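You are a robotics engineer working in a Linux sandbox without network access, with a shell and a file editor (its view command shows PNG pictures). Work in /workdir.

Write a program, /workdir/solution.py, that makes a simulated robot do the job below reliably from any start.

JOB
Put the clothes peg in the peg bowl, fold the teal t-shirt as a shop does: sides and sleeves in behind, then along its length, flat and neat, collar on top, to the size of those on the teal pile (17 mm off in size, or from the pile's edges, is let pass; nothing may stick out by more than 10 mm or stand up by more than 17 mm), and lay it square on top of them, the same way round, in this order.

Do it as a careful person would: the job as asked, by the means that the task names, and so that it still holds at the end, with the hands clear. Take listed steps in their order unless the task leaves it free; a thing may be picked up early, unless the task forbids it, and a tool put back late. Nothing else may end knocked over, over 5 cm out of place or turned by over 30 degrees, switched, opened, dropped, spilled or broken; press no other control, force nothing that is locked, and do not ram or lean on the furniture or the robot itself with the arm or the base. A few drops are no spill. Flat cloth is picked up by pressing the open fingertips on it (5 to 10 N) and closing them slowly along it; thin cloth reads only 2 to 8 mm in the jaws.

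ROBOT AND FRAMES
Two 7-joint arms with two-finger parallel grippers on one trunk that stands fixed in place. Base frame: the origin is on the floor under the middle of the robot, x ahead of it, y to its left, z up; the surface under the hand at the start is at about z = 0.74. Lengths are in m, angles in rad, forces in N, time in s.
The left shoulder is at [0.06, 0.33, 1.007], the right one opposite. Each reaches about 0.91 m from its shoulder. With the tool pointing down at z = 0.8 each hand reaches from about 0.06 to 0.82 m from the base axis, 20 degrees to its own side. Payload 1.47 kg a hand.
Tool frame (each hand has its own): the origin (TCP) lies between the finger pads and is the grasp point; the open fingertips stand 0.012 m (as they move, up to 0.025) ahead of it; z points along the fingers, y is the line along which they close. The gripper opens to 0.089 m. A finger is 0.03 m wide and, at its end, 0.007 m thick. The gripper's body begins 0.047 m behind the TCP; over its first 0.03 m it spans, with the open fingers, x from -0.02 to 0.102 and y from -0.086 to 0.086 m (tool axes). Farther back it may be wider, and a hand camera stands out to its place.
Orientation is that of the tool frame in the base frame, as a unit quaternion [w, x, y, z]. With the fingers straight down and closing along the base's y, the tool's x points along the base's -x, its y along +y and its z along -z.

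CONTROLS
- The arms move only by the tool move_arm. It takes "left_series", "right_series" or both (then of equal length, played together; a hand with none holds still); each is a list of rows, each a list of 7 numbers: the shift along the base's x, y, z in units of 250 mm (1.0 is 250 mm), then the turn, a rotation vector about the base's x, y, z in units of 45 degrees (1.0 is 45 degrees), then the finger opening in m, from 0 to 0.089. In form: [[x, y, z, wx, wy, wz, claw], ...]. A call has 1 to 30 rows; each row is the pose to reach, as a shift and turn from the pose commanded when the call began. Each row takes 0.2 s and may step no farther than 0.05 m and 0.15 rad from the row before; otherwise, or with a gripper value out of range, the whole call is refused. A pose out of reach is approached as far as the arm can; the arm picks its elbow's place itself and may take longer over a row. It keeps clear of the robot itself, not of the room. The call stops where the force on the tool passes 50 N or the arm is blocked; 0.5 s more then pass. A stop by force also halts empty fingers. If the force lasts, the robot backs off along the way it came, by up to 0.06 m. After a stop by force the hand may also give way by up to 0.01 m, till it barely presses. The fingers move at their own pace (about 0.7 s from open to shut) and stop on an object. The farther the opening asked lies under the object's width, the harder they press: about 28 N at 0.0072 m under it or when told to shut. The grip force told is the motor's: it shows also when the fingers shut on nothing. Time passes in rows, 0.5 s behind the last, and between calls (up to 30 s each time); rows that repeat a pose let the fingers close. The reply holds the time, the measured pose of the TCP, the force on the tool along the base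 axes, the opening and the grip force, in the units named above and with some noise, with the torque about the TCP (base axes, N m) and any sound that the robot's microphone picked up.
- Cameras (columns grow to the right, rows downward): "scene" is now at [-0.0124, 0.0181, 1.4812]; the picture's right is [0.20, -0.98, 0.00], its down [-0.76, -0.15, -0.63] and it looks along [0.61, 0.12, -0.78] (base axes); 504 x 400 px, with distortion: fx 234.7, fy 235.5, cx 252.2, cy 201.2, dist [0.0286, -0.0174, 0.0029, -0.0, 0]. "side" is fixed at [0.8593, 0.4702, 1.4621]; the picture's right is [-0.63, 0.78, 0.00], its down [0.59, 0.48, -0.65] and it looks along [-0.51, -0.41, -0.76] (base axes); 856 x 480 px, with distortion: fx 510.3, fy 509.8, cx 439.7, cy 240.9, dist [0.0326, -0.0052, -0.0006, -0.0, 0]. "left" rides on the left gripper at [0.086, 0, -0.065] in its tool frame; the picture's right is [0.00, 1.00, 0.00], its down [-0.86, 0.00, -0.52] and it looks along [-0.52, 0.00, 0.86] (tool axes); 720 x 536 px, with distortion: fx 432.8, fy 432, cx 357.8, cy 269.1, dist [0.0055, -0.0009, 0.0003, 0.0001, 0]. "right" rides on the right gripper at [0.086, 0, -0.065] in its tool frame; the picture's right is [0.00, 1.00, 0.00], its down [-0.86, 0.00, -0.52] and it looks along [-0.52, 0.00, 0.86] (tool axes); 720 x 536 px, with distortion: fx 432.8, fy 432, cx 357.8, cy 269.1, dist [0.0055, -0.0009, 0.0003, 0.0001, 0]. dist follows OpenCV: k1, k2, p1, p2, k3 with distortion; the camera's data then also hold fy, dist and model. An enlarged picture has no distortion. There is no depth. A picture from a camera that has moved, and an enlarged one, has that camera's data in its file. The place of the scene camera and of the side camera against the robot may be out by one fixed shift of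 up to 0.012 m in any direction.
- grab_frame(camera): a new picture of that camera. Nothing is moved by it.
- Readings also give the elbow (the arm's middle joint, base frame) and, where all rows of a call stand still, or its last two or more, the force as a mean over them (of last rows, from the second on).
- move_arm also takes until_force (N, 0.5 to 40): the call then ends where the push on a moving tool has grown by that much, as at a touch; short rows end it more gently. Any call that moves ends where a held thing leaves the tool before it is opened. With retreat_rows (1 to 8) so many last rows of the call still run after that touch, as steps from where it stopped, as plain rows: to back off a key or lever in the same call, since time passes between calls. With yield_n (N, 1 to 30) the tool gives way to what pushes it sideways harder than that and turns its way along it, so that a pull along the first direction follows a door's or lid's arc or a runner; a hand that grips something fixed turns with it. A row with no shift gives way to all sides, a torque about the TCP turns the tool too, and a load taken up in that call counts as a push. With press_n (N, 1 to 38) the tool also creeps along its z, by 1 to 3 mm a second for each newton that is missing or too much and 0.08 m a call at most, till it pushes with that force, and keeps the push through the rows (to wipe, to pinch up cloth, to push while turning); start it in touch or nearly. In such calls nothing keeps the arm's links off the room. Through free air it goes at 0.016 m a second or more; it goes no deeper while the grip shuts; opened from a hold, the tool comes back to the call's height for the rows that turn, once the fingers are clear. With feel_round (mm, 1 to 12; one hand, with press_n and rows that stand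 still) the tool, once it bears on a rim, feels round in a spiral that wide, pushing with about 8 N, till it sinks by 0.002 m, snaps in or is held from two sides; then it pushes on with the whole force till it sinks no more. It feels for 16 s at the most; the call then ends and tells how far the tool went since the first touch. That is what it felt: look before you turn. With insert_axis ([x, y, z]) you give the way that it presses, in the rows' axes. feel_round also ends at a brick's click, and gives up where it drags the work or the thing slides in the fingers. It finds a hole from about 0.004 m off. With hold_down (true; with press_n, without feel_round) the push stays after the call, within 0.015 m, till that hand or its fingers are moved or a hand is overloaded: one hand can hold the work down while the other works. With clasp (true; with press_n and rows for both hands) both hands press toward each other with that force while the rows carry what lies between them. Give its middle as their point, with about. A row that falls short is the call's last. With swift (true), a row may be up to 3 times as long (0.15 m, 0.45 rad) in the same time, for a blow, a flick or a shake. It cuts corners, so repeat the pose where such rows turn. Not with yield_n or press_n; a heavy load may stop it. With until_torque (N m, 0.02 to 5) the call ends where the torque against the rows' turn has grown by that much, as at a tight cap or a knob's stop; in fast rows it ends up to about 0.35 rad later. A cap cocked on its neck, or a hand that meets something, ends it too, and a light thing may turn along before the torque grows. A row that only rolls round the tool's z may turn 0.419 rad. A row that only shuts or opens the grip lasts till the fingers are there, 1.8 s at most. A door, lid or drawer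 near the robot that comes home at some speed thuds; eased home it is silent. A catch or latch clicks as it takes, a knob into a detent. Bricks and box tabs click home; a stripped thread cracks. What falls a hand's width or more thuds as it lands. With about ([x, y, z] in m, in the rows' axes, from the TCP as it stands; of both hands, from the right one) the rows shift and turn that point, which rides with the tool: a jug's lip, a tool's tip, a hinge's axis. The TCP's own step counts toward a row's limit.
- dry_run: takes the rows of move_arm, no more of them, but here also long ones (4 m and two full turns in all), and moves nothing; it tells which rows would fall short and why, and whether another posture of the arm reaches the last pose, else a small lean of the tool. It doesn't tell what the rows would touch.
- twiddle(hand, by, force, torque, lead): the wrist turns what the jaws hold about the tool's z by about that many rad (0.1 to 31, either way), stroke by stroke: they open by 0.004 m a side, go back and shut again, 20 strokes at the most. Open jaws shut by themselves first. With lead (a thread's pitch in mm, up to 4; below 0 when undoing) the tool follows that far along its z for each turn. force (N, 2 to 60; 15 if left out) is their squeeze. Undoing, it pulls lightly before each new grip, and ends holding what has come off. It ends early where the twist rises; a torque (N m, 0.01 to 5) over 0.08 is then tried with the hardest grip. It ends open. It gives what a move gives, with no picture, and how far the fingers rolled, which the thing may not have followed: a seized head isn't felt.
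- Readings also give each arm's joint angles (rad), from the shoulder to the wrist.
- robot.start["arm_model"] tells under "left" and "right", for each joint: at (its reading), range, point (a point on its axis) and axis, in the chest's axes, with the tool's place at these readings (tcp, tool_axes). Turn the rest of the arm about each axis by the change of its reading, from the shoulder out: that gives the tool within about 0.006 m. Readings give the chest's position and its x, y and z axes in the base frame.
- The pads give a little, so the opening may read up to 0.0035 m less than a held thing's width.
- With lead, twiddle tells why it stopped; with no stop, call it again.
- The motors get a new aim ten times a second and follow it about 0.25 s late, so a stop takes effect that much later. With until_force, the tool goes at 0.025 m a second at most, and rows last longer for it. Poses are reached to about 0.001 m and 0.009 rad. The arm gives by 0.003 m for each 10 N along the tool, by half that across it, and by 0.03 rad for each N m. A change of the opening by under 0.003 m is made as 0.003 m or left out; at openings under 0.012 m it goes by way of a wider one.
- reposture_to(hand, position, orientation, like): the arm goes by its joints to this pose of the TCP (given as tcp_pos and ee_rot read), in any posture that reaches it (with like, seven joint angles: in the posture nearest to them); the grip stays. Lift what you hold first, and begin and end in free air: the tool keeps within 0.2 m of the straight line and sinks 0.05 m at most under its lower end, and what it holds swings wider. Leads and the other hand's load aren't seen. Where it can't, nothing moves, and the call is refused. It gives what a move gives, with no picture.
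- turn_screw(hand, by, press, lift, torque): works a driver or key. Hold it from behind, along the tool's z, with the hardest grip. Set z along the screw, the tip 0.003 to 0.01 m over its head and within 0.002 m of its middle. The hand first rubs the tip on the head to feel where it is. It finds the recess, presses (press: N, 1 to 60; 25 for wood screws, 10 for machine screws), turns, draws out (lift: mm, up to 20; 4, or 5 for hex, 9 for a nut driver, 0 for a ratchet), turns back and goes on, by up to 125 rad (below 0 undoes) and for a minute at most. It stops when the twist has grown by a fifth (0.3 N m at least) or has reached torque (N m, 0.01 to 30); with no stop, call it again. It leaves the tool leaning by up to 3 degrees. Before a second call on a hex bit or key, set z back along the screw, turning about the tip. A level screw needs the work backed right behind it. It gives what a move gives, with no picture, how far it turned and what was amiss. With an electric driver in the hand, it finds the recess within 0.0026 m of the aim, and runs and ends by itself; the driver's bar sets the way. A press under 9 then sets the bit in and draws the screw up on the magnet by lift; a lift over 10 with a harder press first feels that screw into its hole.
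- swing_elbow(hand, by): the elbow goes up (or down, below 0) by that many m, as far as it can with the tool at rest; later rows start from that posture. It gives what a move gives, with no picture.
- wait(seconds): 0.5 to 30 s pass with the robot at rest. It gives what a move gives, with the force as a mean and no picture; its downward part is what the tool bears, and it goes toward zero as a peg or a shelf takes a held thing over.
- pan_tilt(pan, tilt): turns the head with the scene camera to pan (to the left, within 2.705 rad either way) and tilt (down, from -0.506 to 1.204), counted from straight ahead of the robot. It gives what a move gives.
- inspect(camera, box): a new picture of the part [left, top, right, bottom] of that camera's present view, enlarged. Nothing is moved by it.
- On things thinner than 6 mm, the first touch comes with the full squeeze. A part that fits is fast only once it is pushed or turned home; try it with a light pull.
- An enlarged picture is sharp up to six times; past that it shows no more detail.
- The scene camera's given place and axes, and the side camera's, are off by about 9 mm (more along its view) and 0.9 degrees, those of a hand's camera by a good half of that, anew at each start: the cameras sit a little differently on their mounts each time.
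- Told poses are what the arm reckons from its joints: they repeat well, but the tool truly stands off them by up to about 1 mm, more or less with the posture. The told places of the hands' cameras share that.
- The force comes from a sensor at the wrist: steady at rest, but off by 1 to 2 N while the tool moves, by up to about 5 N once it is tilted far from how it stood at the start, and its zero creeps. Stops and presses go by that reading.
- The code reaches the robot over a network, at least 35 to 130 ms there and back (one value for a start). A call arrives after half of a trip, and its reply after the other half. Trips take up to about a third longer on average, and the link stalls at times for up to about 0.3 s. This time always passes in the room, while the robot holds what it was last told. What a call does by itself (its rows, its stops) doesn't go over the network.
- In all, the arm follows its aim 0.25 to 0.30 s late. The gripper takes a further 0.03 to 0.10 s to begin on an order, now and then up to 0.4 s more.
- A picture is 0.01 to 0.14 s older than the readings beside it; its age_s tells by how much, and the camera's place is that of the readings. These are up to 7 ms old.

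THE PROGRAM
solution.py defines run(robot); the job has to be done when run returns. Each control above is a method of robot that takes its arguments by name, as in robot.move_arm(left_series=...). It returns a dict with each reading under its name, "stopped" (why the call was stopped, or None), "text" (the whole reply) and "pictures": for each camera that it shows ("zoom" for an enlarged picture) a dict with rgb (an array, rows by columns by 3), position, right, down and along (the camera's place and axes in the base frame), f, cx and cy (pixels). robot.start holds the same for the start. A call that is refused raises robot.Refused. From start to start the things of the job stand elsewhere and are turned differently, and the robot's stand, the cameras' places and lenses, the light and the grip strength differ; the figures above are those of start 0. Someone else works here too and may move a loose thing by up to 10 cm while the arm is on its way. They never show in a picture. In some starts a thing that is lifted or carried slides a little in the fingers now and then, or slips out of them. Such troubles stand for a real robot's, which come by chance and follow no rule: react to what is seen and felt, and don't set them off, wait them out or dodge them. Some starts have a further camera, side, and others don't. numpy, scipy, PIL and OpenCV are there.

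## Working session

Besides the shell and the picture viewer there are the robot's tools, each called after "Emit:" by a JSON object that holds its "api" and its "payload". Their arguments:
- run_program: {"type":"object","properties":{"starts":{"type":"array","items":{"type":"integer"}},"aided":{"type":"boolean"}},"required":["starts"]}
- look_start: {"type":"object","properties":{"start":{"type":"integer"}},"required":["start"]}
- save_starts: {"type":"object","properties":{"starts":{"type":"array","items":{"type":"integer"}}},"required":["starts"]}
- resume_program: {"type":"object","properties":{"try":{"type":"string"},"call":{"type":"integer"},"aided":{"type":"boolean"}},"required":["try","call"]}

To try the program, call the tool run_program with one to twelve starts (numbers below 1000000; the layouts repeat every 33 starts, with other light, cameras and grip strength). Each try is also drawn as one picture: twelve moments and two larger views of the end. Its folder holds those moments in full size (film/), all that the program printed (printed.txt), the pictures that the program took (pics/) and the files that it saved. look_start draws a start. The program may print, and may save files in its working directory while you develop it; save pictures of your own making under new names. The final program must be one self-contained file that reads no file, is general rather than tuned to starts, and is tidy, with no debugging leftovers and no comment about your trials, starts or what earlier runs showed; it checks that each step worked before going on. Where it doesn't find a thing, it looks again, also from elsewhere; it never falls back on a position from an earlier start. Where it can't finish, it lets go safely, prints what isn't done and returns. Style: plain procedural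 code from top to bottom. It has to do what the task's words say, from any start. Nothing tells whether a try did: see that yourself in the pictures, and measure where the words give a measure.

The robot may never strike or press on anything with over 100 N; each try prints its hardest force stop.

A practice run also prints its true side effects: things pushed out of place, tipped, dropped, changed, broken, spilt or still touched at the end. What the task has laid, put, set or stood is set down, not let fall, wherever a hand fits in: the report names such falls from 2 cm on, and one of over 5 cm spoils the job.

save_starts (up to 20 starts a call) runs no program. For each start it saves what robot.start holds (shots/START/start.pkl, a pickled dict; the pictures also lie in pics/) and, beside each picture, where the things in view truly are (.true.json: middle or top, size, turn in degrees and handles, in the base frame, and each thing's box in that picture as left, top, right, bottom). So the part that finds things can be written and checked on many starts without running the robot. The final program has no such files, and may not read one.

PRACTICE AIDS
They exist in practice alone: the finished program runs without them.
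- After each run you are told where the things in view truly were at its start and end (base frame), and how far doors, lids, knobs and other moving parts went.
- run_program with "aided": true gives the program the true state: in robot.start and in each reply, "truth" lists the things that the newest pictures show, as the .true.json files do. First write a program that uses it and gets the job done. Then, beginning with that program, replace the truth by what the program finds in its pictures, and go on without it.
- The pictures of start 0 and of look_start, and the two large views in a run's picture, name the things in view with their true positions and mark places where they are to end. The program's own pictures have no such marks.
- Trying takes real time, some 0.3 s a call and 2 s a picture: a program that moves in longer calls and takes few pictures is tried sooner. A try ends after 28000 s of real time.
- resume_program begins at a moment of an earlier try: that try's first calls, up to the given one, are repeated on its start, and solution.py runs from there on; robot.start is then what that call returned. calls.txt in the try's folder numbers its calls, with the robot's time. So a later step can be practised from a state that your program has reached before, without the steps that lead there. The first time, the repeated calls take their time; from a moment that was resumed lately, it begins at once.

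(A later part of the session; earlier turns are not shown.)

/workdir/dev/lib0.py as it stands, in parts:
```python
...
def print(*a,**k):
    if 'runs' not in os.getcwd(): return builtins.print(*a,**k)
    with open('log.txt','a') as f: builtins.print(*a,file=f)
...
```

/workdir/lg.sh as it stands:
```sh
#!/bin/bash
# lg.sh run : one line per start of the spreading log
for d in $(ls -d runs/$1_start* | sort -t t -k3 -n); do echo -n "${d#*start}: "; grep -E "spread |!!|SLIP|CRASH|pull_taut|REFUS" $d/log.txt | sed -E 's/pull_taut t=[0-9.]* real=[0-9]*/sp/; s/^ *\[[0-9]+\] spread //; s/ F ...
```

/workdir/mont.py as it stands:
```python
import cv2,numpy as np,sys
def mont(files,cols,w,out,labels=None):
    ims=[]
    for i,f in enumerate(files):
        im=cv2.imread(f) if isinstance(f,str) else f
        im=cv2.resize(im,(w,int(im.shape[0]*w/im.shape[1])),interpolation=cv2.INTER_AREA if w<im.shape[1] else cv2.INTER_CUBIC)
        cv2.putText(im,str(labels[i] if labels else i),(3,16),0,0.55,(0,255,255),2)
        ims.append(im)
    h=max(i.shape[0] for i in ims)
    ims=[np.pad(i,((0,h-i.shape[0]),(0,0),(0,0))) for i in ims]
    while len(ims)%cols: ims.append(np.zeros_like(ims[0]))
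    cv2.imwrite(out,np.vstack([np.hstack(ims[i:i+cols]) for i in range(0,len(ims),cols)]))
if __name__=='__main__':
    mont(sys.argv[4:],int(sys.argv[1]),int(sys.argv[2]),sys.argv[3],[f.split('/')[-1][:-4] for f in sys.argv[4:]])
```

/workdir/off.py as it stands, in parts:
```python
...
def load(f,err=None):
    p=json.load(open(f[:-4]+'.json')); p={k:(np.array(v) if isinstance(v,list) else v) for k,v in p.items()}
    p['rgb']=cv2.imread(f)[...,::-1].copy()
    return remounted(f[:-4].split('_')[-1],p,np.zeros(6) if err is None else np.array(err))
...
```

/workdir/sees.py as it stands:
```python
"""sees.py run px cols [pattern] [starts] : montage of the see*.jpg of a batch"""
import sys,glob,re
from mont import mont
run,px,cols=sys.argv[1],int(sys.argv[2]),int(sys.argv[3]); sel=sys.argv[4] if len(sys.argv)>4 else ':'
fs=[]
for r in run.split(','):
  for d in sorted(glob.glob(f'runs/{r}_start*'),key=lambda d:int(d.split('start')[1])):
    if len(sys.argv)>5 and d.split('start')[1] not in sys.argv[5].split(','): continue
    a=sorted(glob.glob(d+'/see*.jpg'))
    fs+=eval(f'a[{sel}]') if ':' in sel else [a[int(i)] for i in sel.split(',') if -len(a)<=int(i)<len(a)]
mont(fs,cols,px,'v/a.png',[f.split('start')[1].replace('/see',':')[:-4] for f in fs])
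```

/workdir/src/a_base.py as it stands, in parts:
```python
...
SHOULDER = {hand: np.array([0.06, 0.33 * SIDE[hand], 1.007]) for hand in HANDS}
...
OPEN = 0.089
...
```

```bash
cd /workdir; ./lg.sh 053; python3 sees.py 053 200 10 "0:10" 1,14,24,13,44,59,61,91,93,96; cat runs/053_start98/log.txt | cut -c1-300
```

```text
1: REFUSED reposture_to it found no way there; nothing moved;None 0;string 1;sp 0.49;ends 1 0.0333;sp 0.29;hem 1 0.004;!!245 move_arm stopped in row 1 (left hand): the fo;!!247 move_arm stopped in row 1 (left hand): the ar;sp 0.145;!!254 move_arm stopped in row 17 (left hand): the f;shoulders 1;string 2;sp 0.475;ends 1;sp 0.415;ends 2 True 0.0234;sp 0.29;hem 1 True 0.0097;SLIP lay_by_shoulders 0.002 0.03;CRASH File "solution.py", line 1394, in run | File "solution.py", line;

13: None 0;string 1;sp 0.475;ends 1 0.0264;sp 0.29;hem 1 0.0054;SLIP lay_by_shoulders 0.0023 0.03;string 1;sp 0.46;ends 1 0.0659;sp 0.305;hem 1;string 2;sp 0.49;ends 1 True 0.0341;sp 0.305;CRASH File "solution.py", line 1394, in run | File "solution.py", line;

14: REFUSED reposture_to it found no way there; nothing moved;None 0;string 1;sp 0.475;ends 1 0.0355;sp 0.3;hem 1 0.0;sp 0.185;shoulders 1;string 2;sp 0.46;ends 1;sp 0.46;ends 2 True 0.0228;sp 0.29;hem 1 True 0.0083;sp 0.175;CRASH File "solution.py", line 1394, in run | File "solution.py", line;

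24: None 0;string 1;sp 0.475;ends 1 0.0329;sp 0.29;hem 1 0.0059;sp 0.185;shoulders 1;string 2;sp 0.445;ends 1;sp 0.415;ends 2;string 3;sp 0.445;CRASH File "solution.py", line 1394, in run | File "solution.py", line;

44: None 0;string 1;sp 0.46;ends 1 0.0355;sp 0.28;hem 1 0.001;sp 0.235;shoulders 1 0.009;sp 0.24;shoulders 2;string 3;sp 0.52;ends 1;sp 0.385;ends 2 True 0.0254;sp 0.305;CRASH File "solution.py", line 1394, in run | File "solution.py", line;

59: None 0;string 1;sp 0.475;ends 1 0.0309;sp 0.3;hem 1 0.0003;sp 0.235;shoulders 1 0.0015;sp 0.24;shoulders 2 0.0006;REFUSED reposture_to it found no way there; nothing moved;

61: None 0;string 1;sp 0.475;ends 1 0.0364;sp 0.29;hem 1 0.0101;sp 0.235;shoulders 1;string 2;sp 0.445;ends 1;sp 0.415;ends 2;sp 0.46;ends 3 True 0.0303;sp 0.27;CRASH File "solution.py", line 1394, in run | File "solution.py", line;

62: None 0;string 1;sp 0.46;ends 1;sp 0.37;ends 2 True 0.0319;sp 0.3;hem 1 True 0.023;sp 0.24;shoulders 1 True 0.0226;sp 0.235;shoulders 2 True 0.0216;REFUSED reposture_to it found no way there; nothing moved;!!464 move_arm None l [0.703, 0.113, 0.745] F[0.7, ;!!465 move_arm None l [0.703, 0.113, 0.745] F[0.8, ;!!466 move_arm stopped in row 2 (left hand): the ar;REFUSED reposture_to it found no way there; nothing moved;!!467 move_arm None l [0.704, 0.113, 0.745] F[0.7, ;!!468 move_arm None l [0.704, 0.113, 0.745] F[0.6, ;!!469 move_arm None l [0.704, 0.113, 0.745] F[0.7, ;REFUSED reposture_to it f

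91: REFUSED reposture_to it found no way there; nothing moved;None 0;string 1;sp 0.475;ends 1 0.0352;sp 0.29;hem 1;!!214 move_arm stopped in row 3 (left hand): the he;SLIP trail 0.0008 0.0296;None 2;string 3;sp 0.505;ends 1;sp 0.4;ends 2 0.0309;sp 0.29;hem 1;CRASH File "solution.py", line 1394, in run | File "solution.py", line;

93: None 0;string 1;sp 0.475;ends 1 0.0367;sp 0.29;hem 1 0.0058;sp 0.285;shoulders 1 0.0024;string 2;sp 0.46;ends 1;sp 0.4;ends 2;sp 0.46;ends 3 0.0283;sp 0.29;CRASH File "solution.py", line 1394, in run | File "solution.py", line;

96: None 0;string 1;sp 0.475;ends 1 0.0324;sp 0.305;REFUSED reposture_to it found no way there; nothing moved;hem 1 0.0002;sp 0.29;shoulders 1 0.0041;sp 0.29;shoulders 2 0.0008;SLIP fold_side 0.0299 0.0296;CRASH File "solution.py", line 1394, in run | File "solution.py", line;

98: CRASH File "solution.py", line 1394, in run | File "solution.py", line;

CRASH File "solution.py", line 1394, in run | File "solution.py", line 1408, in run | File "solution.py", line 960, in stow_peg | <run_path>.Unfinished: the peg is not in the bowl
```

View /workdir/v/a.png

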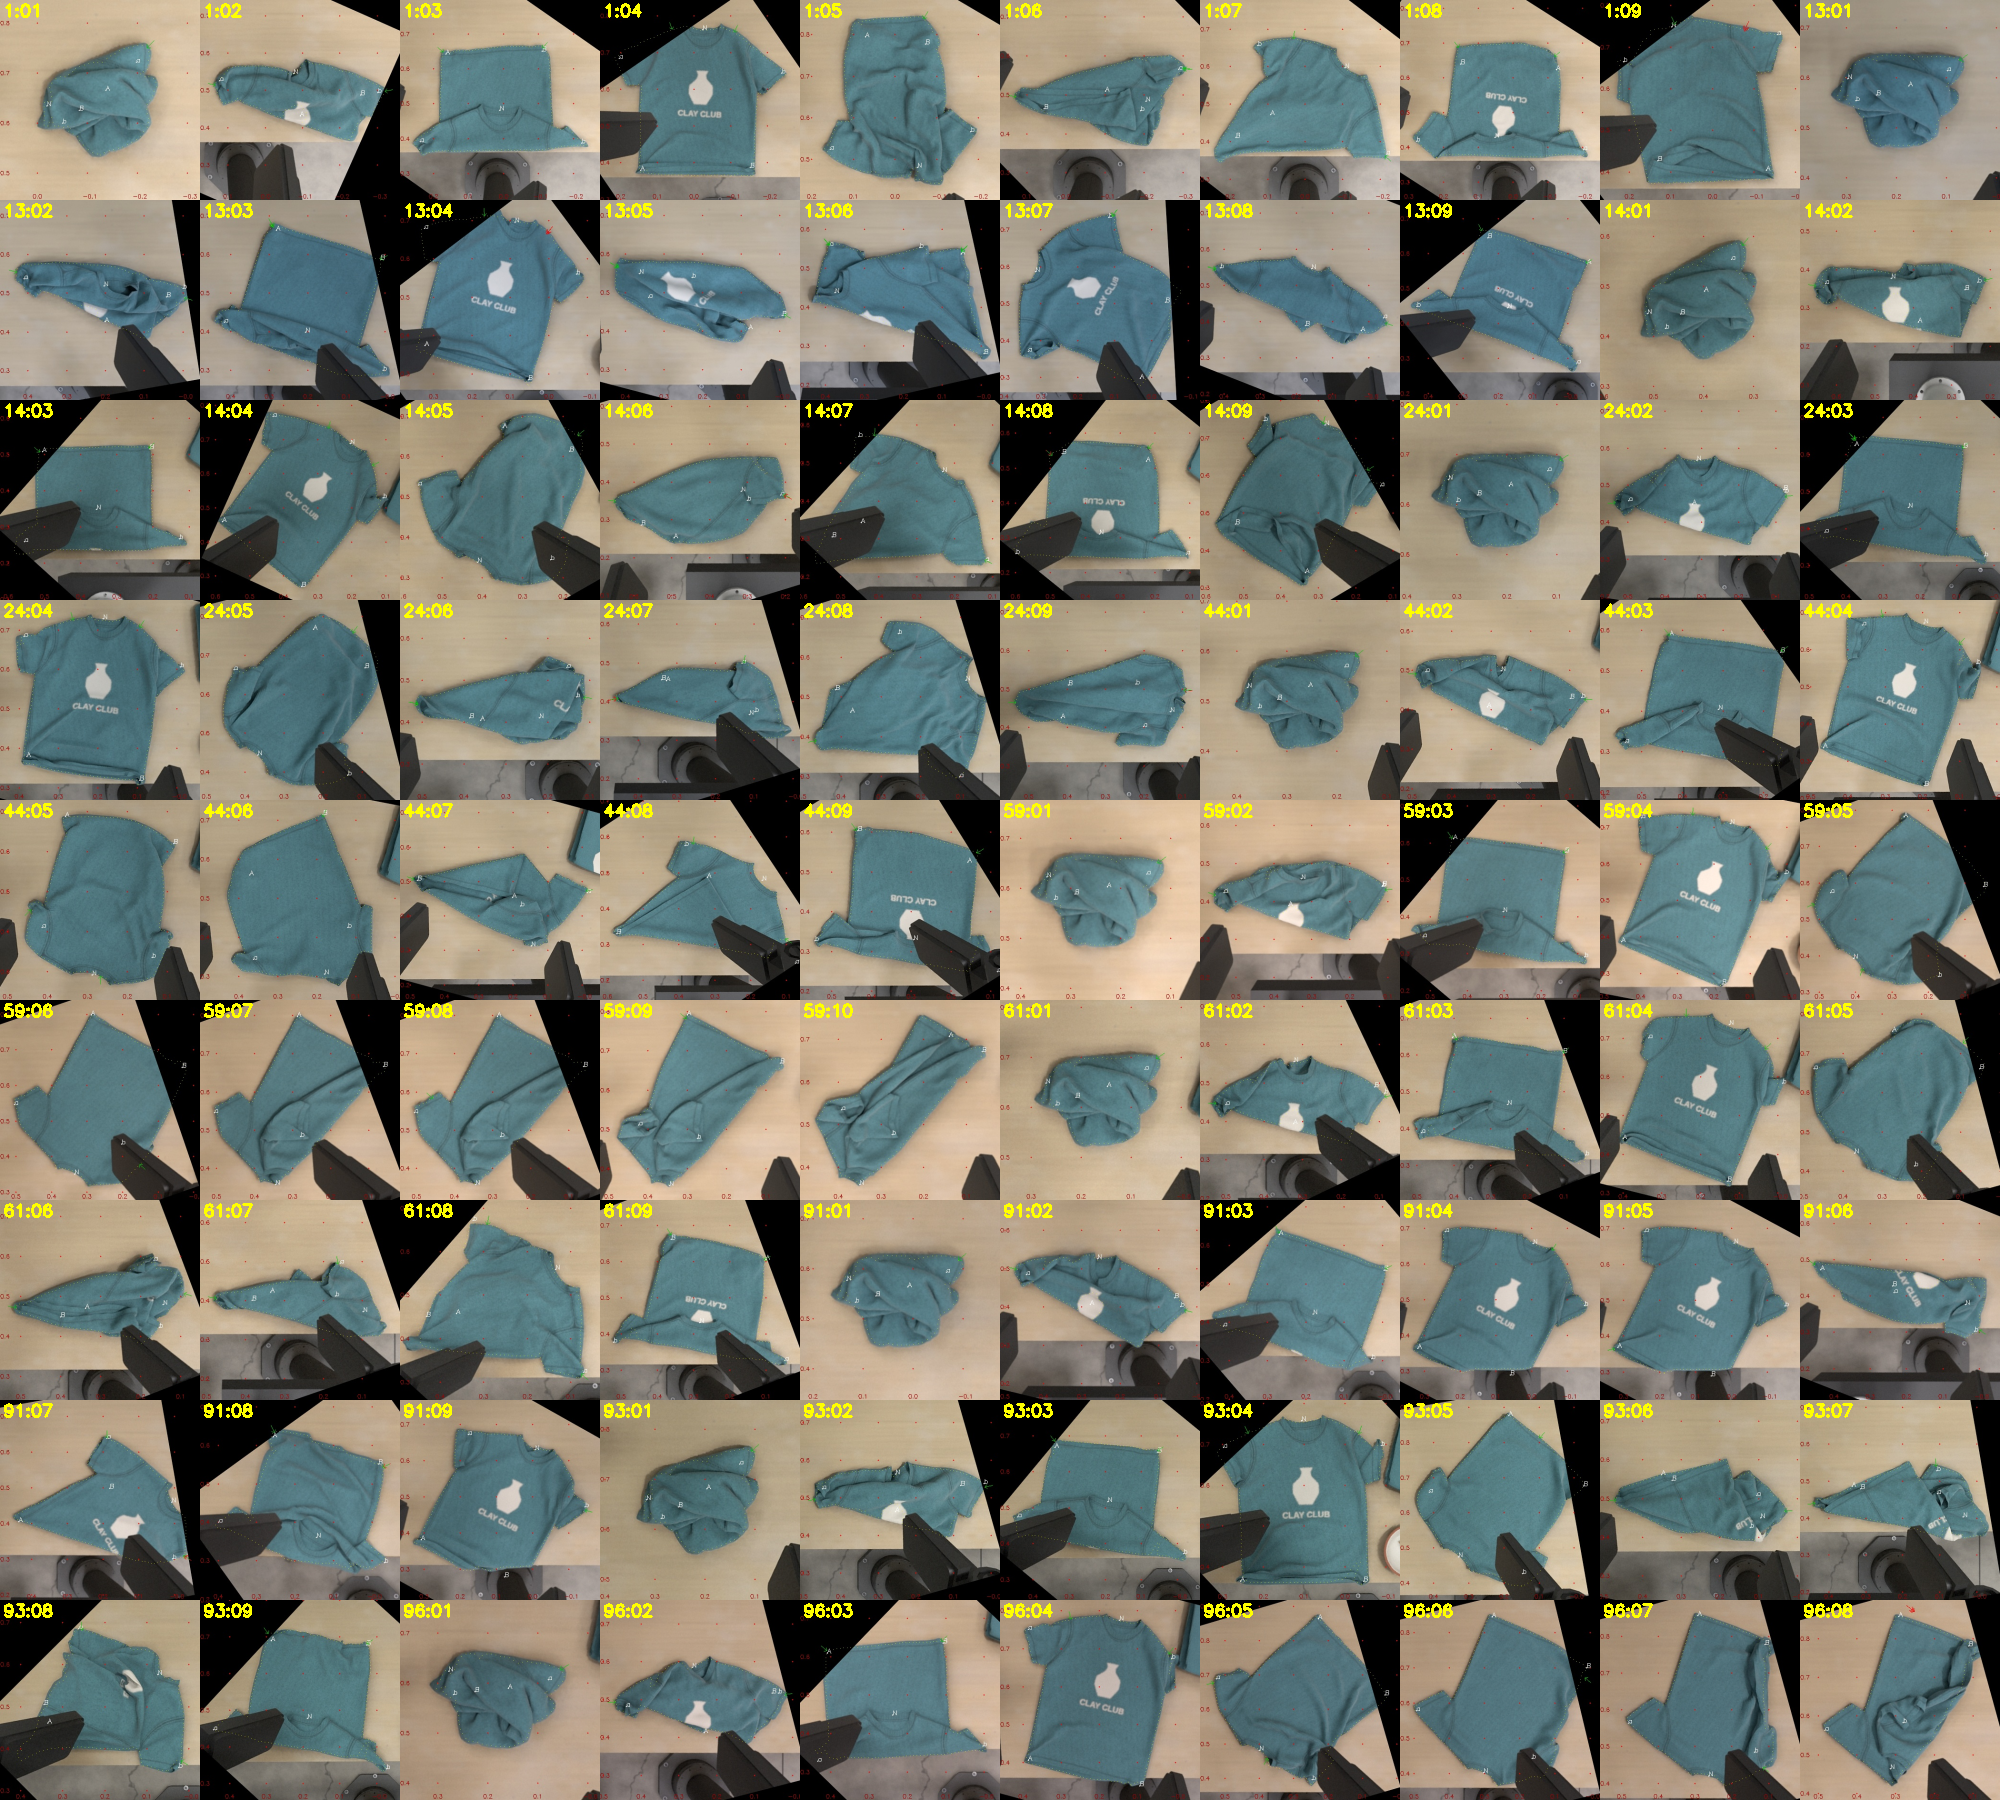

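```bash
cd /workdir
./lg.sh 051 | cut -c1-220; python3 sees.py 051 200 10 "1:6"
```

```text
0: None 0;string 1;sp 0.475;ends 1;sp 0.46;ends 2 0.0246;sp 0.29;hem 1 0.0104;sp 0.305;hem 2 0.0011;SLIP fold_side 0.0301 0.0301;CRASH File "solution.py", line 1376, in run | File "solution.py", line;

4: None 0;string 1;sp 0.475;ends 1;sp 0.475;ends 2 0.0268;sp 0.3;hem 1 0.0052;sp 0.29;hem 2 0.0047;sp 0.3;hem 3 0.0001;

13: None 0;string 1;sp 0.475;ends 1 0.0298;sp 0.3;hem 1 0.001;sp 0.305;hem 2 0.0;

17: None 0;string 1;sp 0.445;ends 1 0.0321;sp 0.28;hem 1 0.0082;sp 0.305;hem 2 0.0003;

33: None 0;string 1;sp 0.49;ends 1;sp 0.475;ends 2 0.0258;sp 0.305;SLIP lay_by_hem 0.0027 0.0012;string 1;sp 0.49;ends 1;sp 0.475;ends 2 0.028;sp 0.3;hem 1 0.0002;sp 0.29;hem 2 0.0003;!!628 move_arm None l [0.879, 0.195,

37: None 0;string 1;sp 0.445;ends 1 0.0278;sp 0.29;hem 1 0.0034;sp 0.305;hem 2 0.001;

46: None 0;string 1;sp 0.475;ends 1;sp 0.445;ends 2 0.0327;sp 0.305;hem 1 0.004;sp 0.3;hem 2 0.0;

50: REFUSED reposture_to it found no way there; nothing moved;REFUSED reposture_to it found no way there; nothing moved;None 0;string 1;sp 0.46;ends 1 0.0353;sp 0.3;hem 1 0.0053;sp 0.305;hem 2 0.0058;sp 0.305;hem 3 0.000

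66: None 0;string 1;sp 0.43;ends 1;sp 0.445;ends 2 0.0332;sp 0.29;hem 1 0.0099;sp 0.27;hem 2 0.0068;sp 0.26;hem 3 0.0078;string 4;sp 0.475;ends 1 0.0352;sp 0.29;CRASH File "solution.py", line 1376, in run | File "solutio

70: None 0;string 1;sp 0.475;ends 1 0.0309;sp 0.3;hem 1 0.0;sp 0.305;hem 2 0.0001;

79: None 0;string 1;sp 0.46;ends 1;sp 0.475;ends 2 0.0333;sp 0.28;hem 1 0.0095;sp 0.3;hem 2 0.0042;sp 0.3;hem 3 0.0037;string 4;sp 0.475;ends 1 0.0302;sp 0.29;CRASH File "solution.py", line 1376, in run | File "solution.

83: None 0;string 1;sp 0.49;ends 1 0.0258;sp 0.305;hem 1 0.0;sp 0.305;!!261 move_arm stopped in row 23 (right hand): the ;SLIP lay_by_hem 0.0032 0.0;string 2;SLIP lay_by_ends 0.0023 0.0301;string 1;sp 0.505;ends 1;sp 0.4
```

View /workdir/v/a.png

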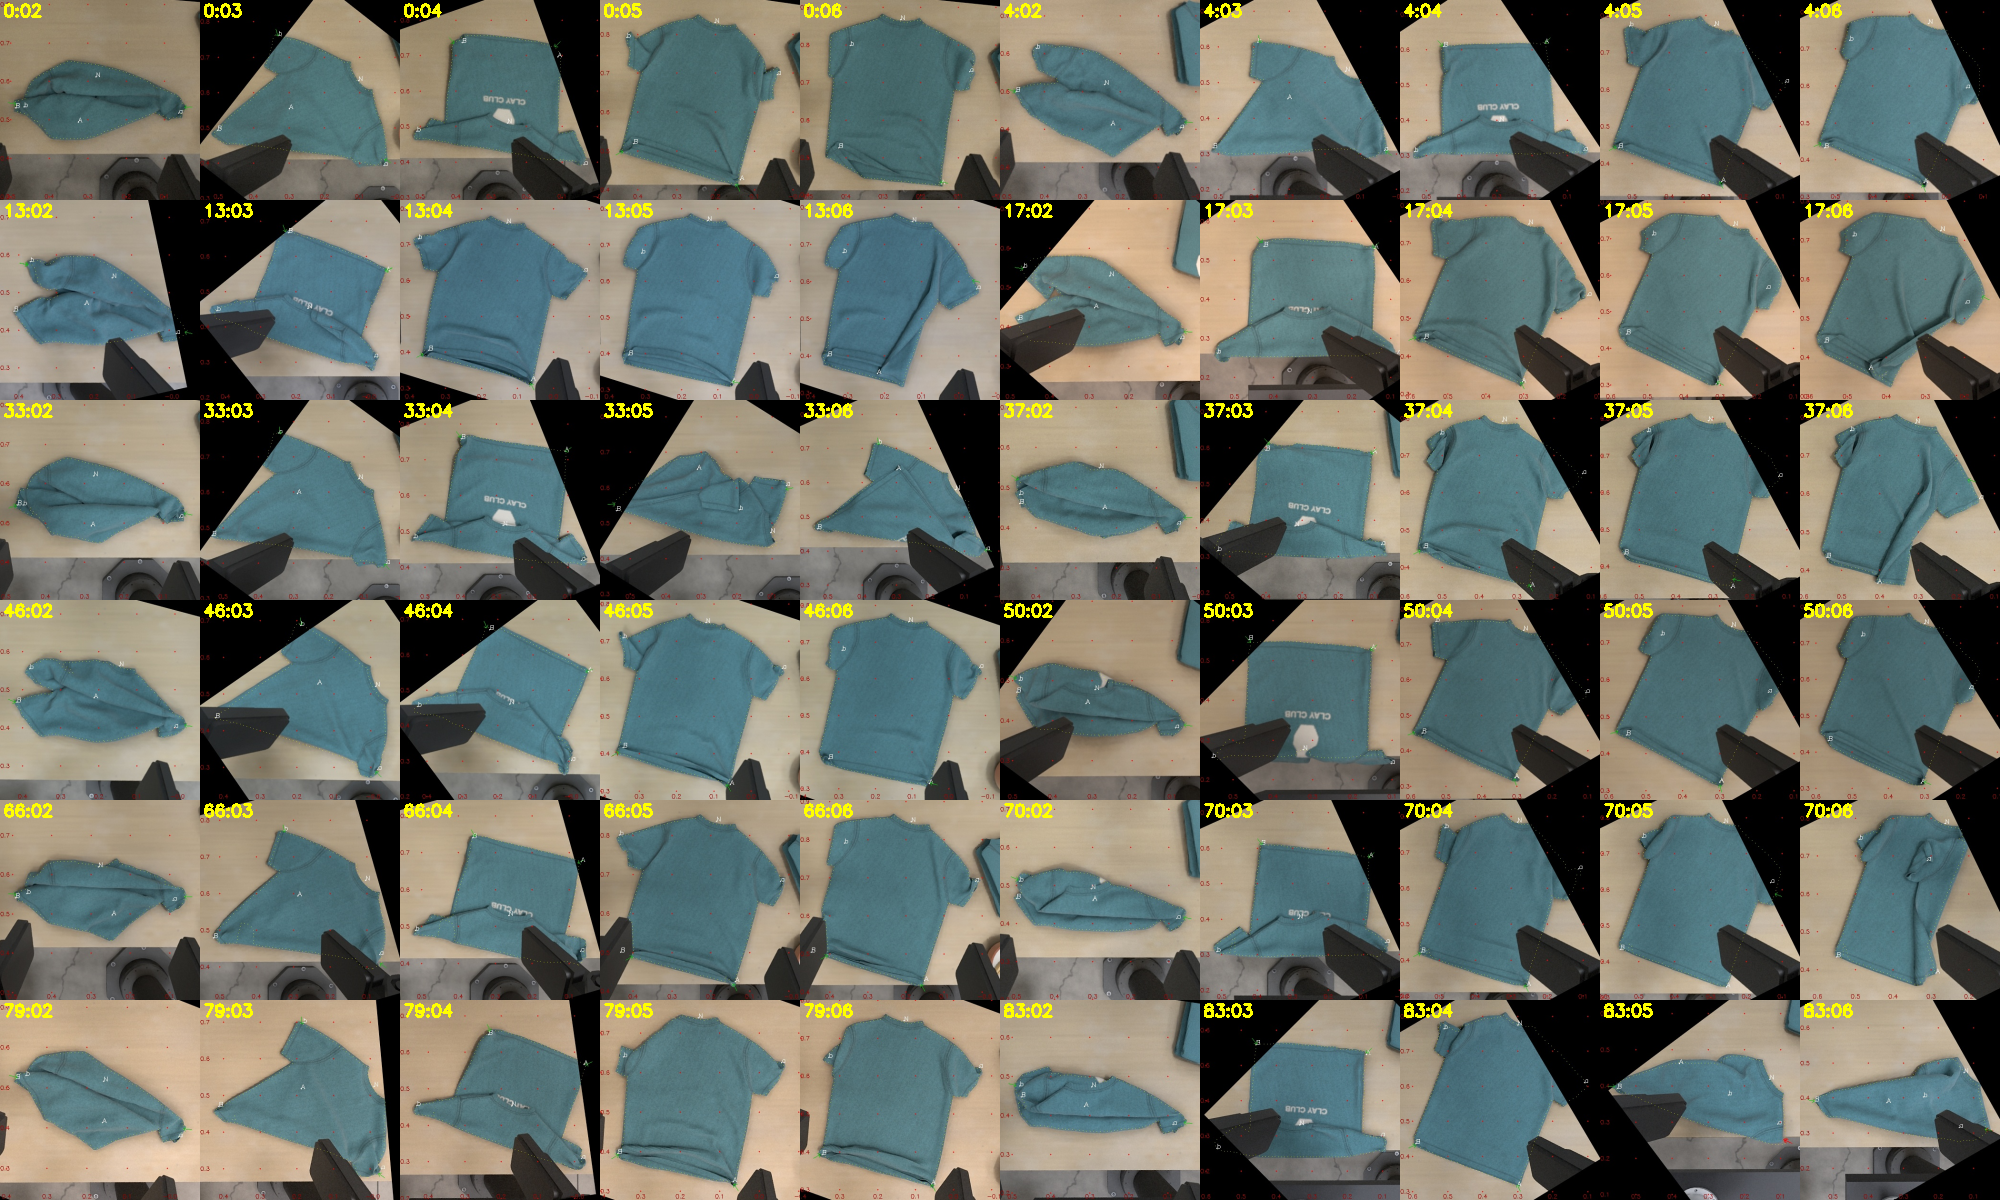

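```bash
cd /workdir && python3 - <<'E'
import cv2,numpy as np
L=[('051',0,5),('051',4,5),('051',17,4),('051',46,5),('051',50,4),('051',66,5),('051',79,5),('051',37,4),('053',1,4),('053',13,4),('053',24,4),('053',61,4),('053',93,4),('053',91,4),('053',59,4),('053',96,4)]
ims=[]
for r,s,k in L:
    im=cv2.imread(f'runs/{r}_start{s}/see{k:02d}.jpg')[230:]; cv2.putText(im,f'{r} {s}',(300,15),0,0.5,(0,255,255),1); ims.append(im)
cv2.imwrite('v/a.png',np.vstack([np.hstack(ims[i:i+4]) for i in range(0,16,4)]))
E
for x in 051:0 051:4 051:17 051:46 051:50 051:66 051:79 051:37 051:13 051:70 051:83 053:1 053:13 053:24 053:61 053:93 053:91 053:59 053:96 053:14 053:44; do r=${x%:*}; s=${x#*:}; echo -n "$x "; grep -B3 -m1 "lay_by_hem t" runs/${r}_start$s/log.txt | grep -E "pinch|pull" | sed -E 's/ +pinch //; s/pull_taut t=.* real=[0-9]+/sp/' | tr '\n' ';'; echo; done
```

```text
051:0 l [0.735, 0.405] 223 -> [0.725, 0.395, 0.744] F 4.0 w 0.0026;r [0.725, 0.12] 133 -> [0.717, 0.133, 0.75] F 5.0 w 0.0032;sp 0.29;
051:4 r [0.618, 0.162] -224 -> [0.607, 0.173, 0.745] F 4.5 w 0.002;l [0.611, 0.454] -134 -> [0.601, 0.443, 0.744] F 4.5 w 0.0041;sp 0.3;
051:17 l [0.545, 0.429] 222 -> [0.534, 0.419, 0.745] F 3.7 w 0.0035;r [0.531, 0.145] 132 -> [0.521, 0.157, 0.743] F 4.2 w 0.0027;sp 0.28;
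051:46 l [0.676, 0.232] 201 -> [0.663, 0.226, 0.743] F 3.7 w 0.0033;r [0.552, -0.048] 111 -> [0.548, -0.034, 0.743] F 4.6 w 0.002;sp 0.305;
051:50 l [0.546, 0.456] 221 -> [0.535, 0.446, 0.743] F 3.6 w 0.0029;r [0.525, 0.154] 131 -> [0.516, 0.166, 0.743] F 4.3 w 0.0029;sp 0.3;
051:66 l [0.745, 0.356] 210 -> [0.733, 0.349, 0.743] F 4.2 w 0.0031;r [0.672, 0.076] 120 -> [0.666, 0.091, 0.745] F 4.4 w 0.0031;sp 0.29;
051:79 l [0.658, 0.23] 205 -> [0.645, 0.224, 0.744] F 4.2 w 0.0032;r [0.565, -0.03] 115 -> [0.561, -0.017, 0.743] F 5.4 w 0.0024;sp 0.28;
051:37 l [0.611, 0.391] 220 -> [0.6, 0.382, 0.743] F 4.5 w 0.0032;r [0.585, 0.109] 130 -> [0.577, 0.121, 0.743] F 4.7 w 0.0029;sp 0.29;
051:13 r [0.559, -0.055] 114 -> [0.555, -0.04, 0.743] F 4.3 w 0.0019;r [0.558, -0.053] 114 -> [0.552, -0.036, 0.743] F 4.1 w 0.003;sp 0.3;
051:70 l [0.61, 0.386] 218 -> [0.599, 0.378, 0.743] F 4.4 w 0.0029;r [0.574, 0.087] 128 -> [0.564, 0.095, 0.743] F 4.8 w 0.0024;sp 0.3;
051:83 l [0.562, 0.457] 220 -> [0.552, 0.447, 0.743] F 4.3 w 0.0023;r [0.535, 0.146] 130 -> [0.526, 0.158, 0.744] F 5.4 w 0.0023;sp 0.305;
053:1 r [0.66, -0.112] -223 -> [0.65, -0.102, 0.743] F 4.4 w 0.0027;l [0.648, 0.173] -133 -> [0.639, 0.161, 0.743] F 4.5 w 0.0025;sp 0.29;
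053:13 l [0.67, 0.289] 208 -> [0.652, 0.279, 0.744] F 4.5 w 0.0027;r [0.588, 0.011] 118 -> [0.583, 0.024, 0.743] F 5.6 w 0.0027;sp 0.29;
053:24 l [0.638, 0.374] 220 -> [0.622, 0.36, 0.745] F 4.1 w 0.0027;r [0.618, 0.086] 130 -> [0.61, 0.099, 0.743] F 5.0 w 0.0027;sp 0.29;
053:61 l [0.642, 0.391] 218 -> [0.63, 0.383, 0.743] F 4.4 w 0.0036;r [0.607, 0.104] 128 -> [0.599, 0.117, 0.743] F 4.5 w 0.0032;sp 0.29;
053:93 l [0.684, 0.339] 220 -> [0.674, 0.33, 0.745] F 4.6 w 0.0032;r [0.657, 0.054] 130 -> [0.648, 0.067, 0.744] F 4.3 w 0.0032;sp 0.29;
053:91 l [0.632, 0.269] 206 -> [0.619, 0.262, 0.743] F 4.4 w 0.0021;r [0.539, -0.006] 116 -> [0.532, 0.009, 0.744] F 3.9 w 0.0029;sp 0.29;
053:59 l [0.613, 0.441] 218 -> [0.602, 0.432, 0.743] F 5.4 w 0.002;r [0.573, 0.141] 128 -> [0.567, 0.153, 0.743] F 5.2 w 0.0031;sp 0.3;
053:96 r [0.639, 0.11] -220 -> [0.629, 0.121, 0.744] F 4.3 w 0.0023;l [0.615, 0.41] -130 -> [0.605, 0.399, 0.743] F 4.2 w 0.0021;sp 0.305;
053:14 r [0.517, 0.212] -223 -> [0.507, 0.223, 0.745] F 4.1 w 0.0029;l [0.506, 0.514] -133 -> [0.496, 0.503, 0.743] F 3.9 w 0.0029;sp 0.3;
053:44 l [0.586, 0.432] 217 -> [0.575, 0.422, 0.744] F 3.7 w 0.0031;r [0.548, 0.157] 127 -> [0.54, 0.169, 0.743] F 4.7 w 0.0037;sp 0.28;
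```

View /workdir/v/a.png

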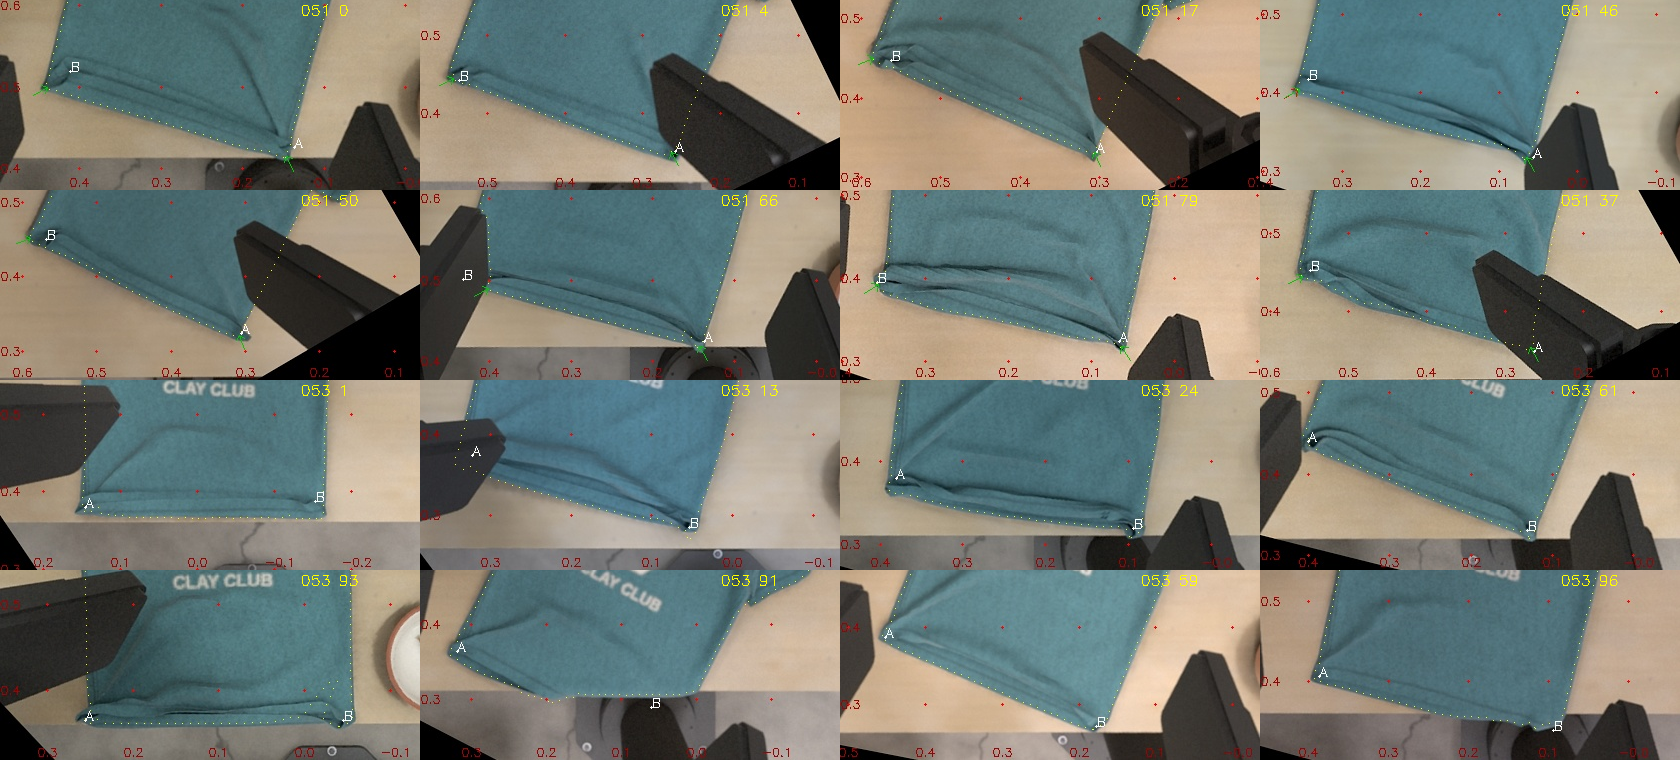

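```bash
cd /workdir && python3 - <<'E'
import json,glob
for f in sorted(glob.glob('shots/13/pics/*scene*.true.json')):
    for t in json.load(open(f))['things']:
        if 't-shirt' in t['name']: print(t)
E
ls runs/051_start13/pics | tail -5; ls runs/053_start98/pics | tr '\n' ' '; sed -n 28,63p runs/053_start98/calls.txt | awk '{printf "%s:%s ",$1,$4}'; python3 - <<'E'
from mont import mont
import glob
fs=sorted(glob.glob('runs/053_start98/pics/*.png'))[-9:-3]
mont(fs,3,420,'v/a.png',[f[-14:] for f in fs])
E
```

```text
{'name': 'teal t-shirt', 'centre': [0.569, 0.187, 0.766], 'corners': [[0.488, 0.127, 0.771], [0.641, 0.073, 0.747], [0.63, 0.284, 0.748], [0.47, 0.25, 0.745]], 'top_z': 0.813, 'own_corners': [[0.584, 0.176, 0.741], [0.566, 0.24, 0.741], [0.554, 0.281, 0.745], [0.614, 0.099, 0.741]], 'lies_open': 0.23, 'neck': [0.598, 0.298, 0.741], 'box': [185, 154, 251, 193]}
{'name': 'folded teal t-shirt', 'centre': [0.595, -0.239, 0.771], 'size': [0.189, 0.229, 0.021], 'yaw': -79.0, 'tilt': 0, 'foot_top_z': [0.761, 0.782], 'box': [299, 150, 357, 194]}
{'name': 'folded teal t-shirt', 'centre': [0.606, -0.226, 0.75], 'size': [0.189, 0.229, 0.021], 'yaw': -82.0, 'tilt': 0, 'foot_top_z': [0.738, 0.762], 'box': [298, 157, 352, 196]}
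300_right.png
303_scene.json
303_scene.png
304_zoom.json
304_zoom.png
000_left.json 000_left.png 000_right.json 000_right.png 000_scene.json 000_scene.png 000_side.json 000_side.png 005_scene.json 005_scene.png 009_right.json 009_right.png 011_right.json 011_right.png 014_right.json 014_right.png 016_right.json 016_right.png 021_left.json 021_left.png 024_left.json 024_left.png 026_left.json 026_left.png 029_left.json 029_left.png 033_right.json 033_right.png 035_scene.json 035_scene.png 037_left.json 037_left.png 040_left.json 040_left.png 042_scene.json 042_scene.png 044_left.json 044_left.png 047_left.json 047_left.png 049_scene.json 049_scene.png 051_left.json 051_left.png 054_left.json 054_left.png 056_scene.json 056_scene.png 058_left.json 058_left.png 061_left.json 061_left.png 063_scene.json 063_scene.png 065_left.json 065_left.png 068_left.json 068_left.png 070_scene.json 070_scene.png 072_left.json 072_left.png 075_left.json 075_left.png 28:grab_frame 29:reposture_to 30:grab_frame 31:reposture_to 32:grab_frame 33:reposture_to 34:grab_frame 35:reposture_to 36:grab_frame 37:reposture_to 38:grab_frame 39:reposture_to 40:grab_frame 41:reposture_to 42:grab_frame 43:reposture_to 44:grab_frame 45:reposture_to 46:grab_frame 47:reposture_to 48:grab_frame 49:reposture_to 50:grab_frame 51:reposture_to 52:grab_frame 53:reposture_to 54:grab_frame 55:reposture_to 56:grab_frame 57:reposture_to 58:grab_frame 59:reposture_to 60:grab_frame 61:reposture_to 62:grab_frame 63:reposture_to 
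```

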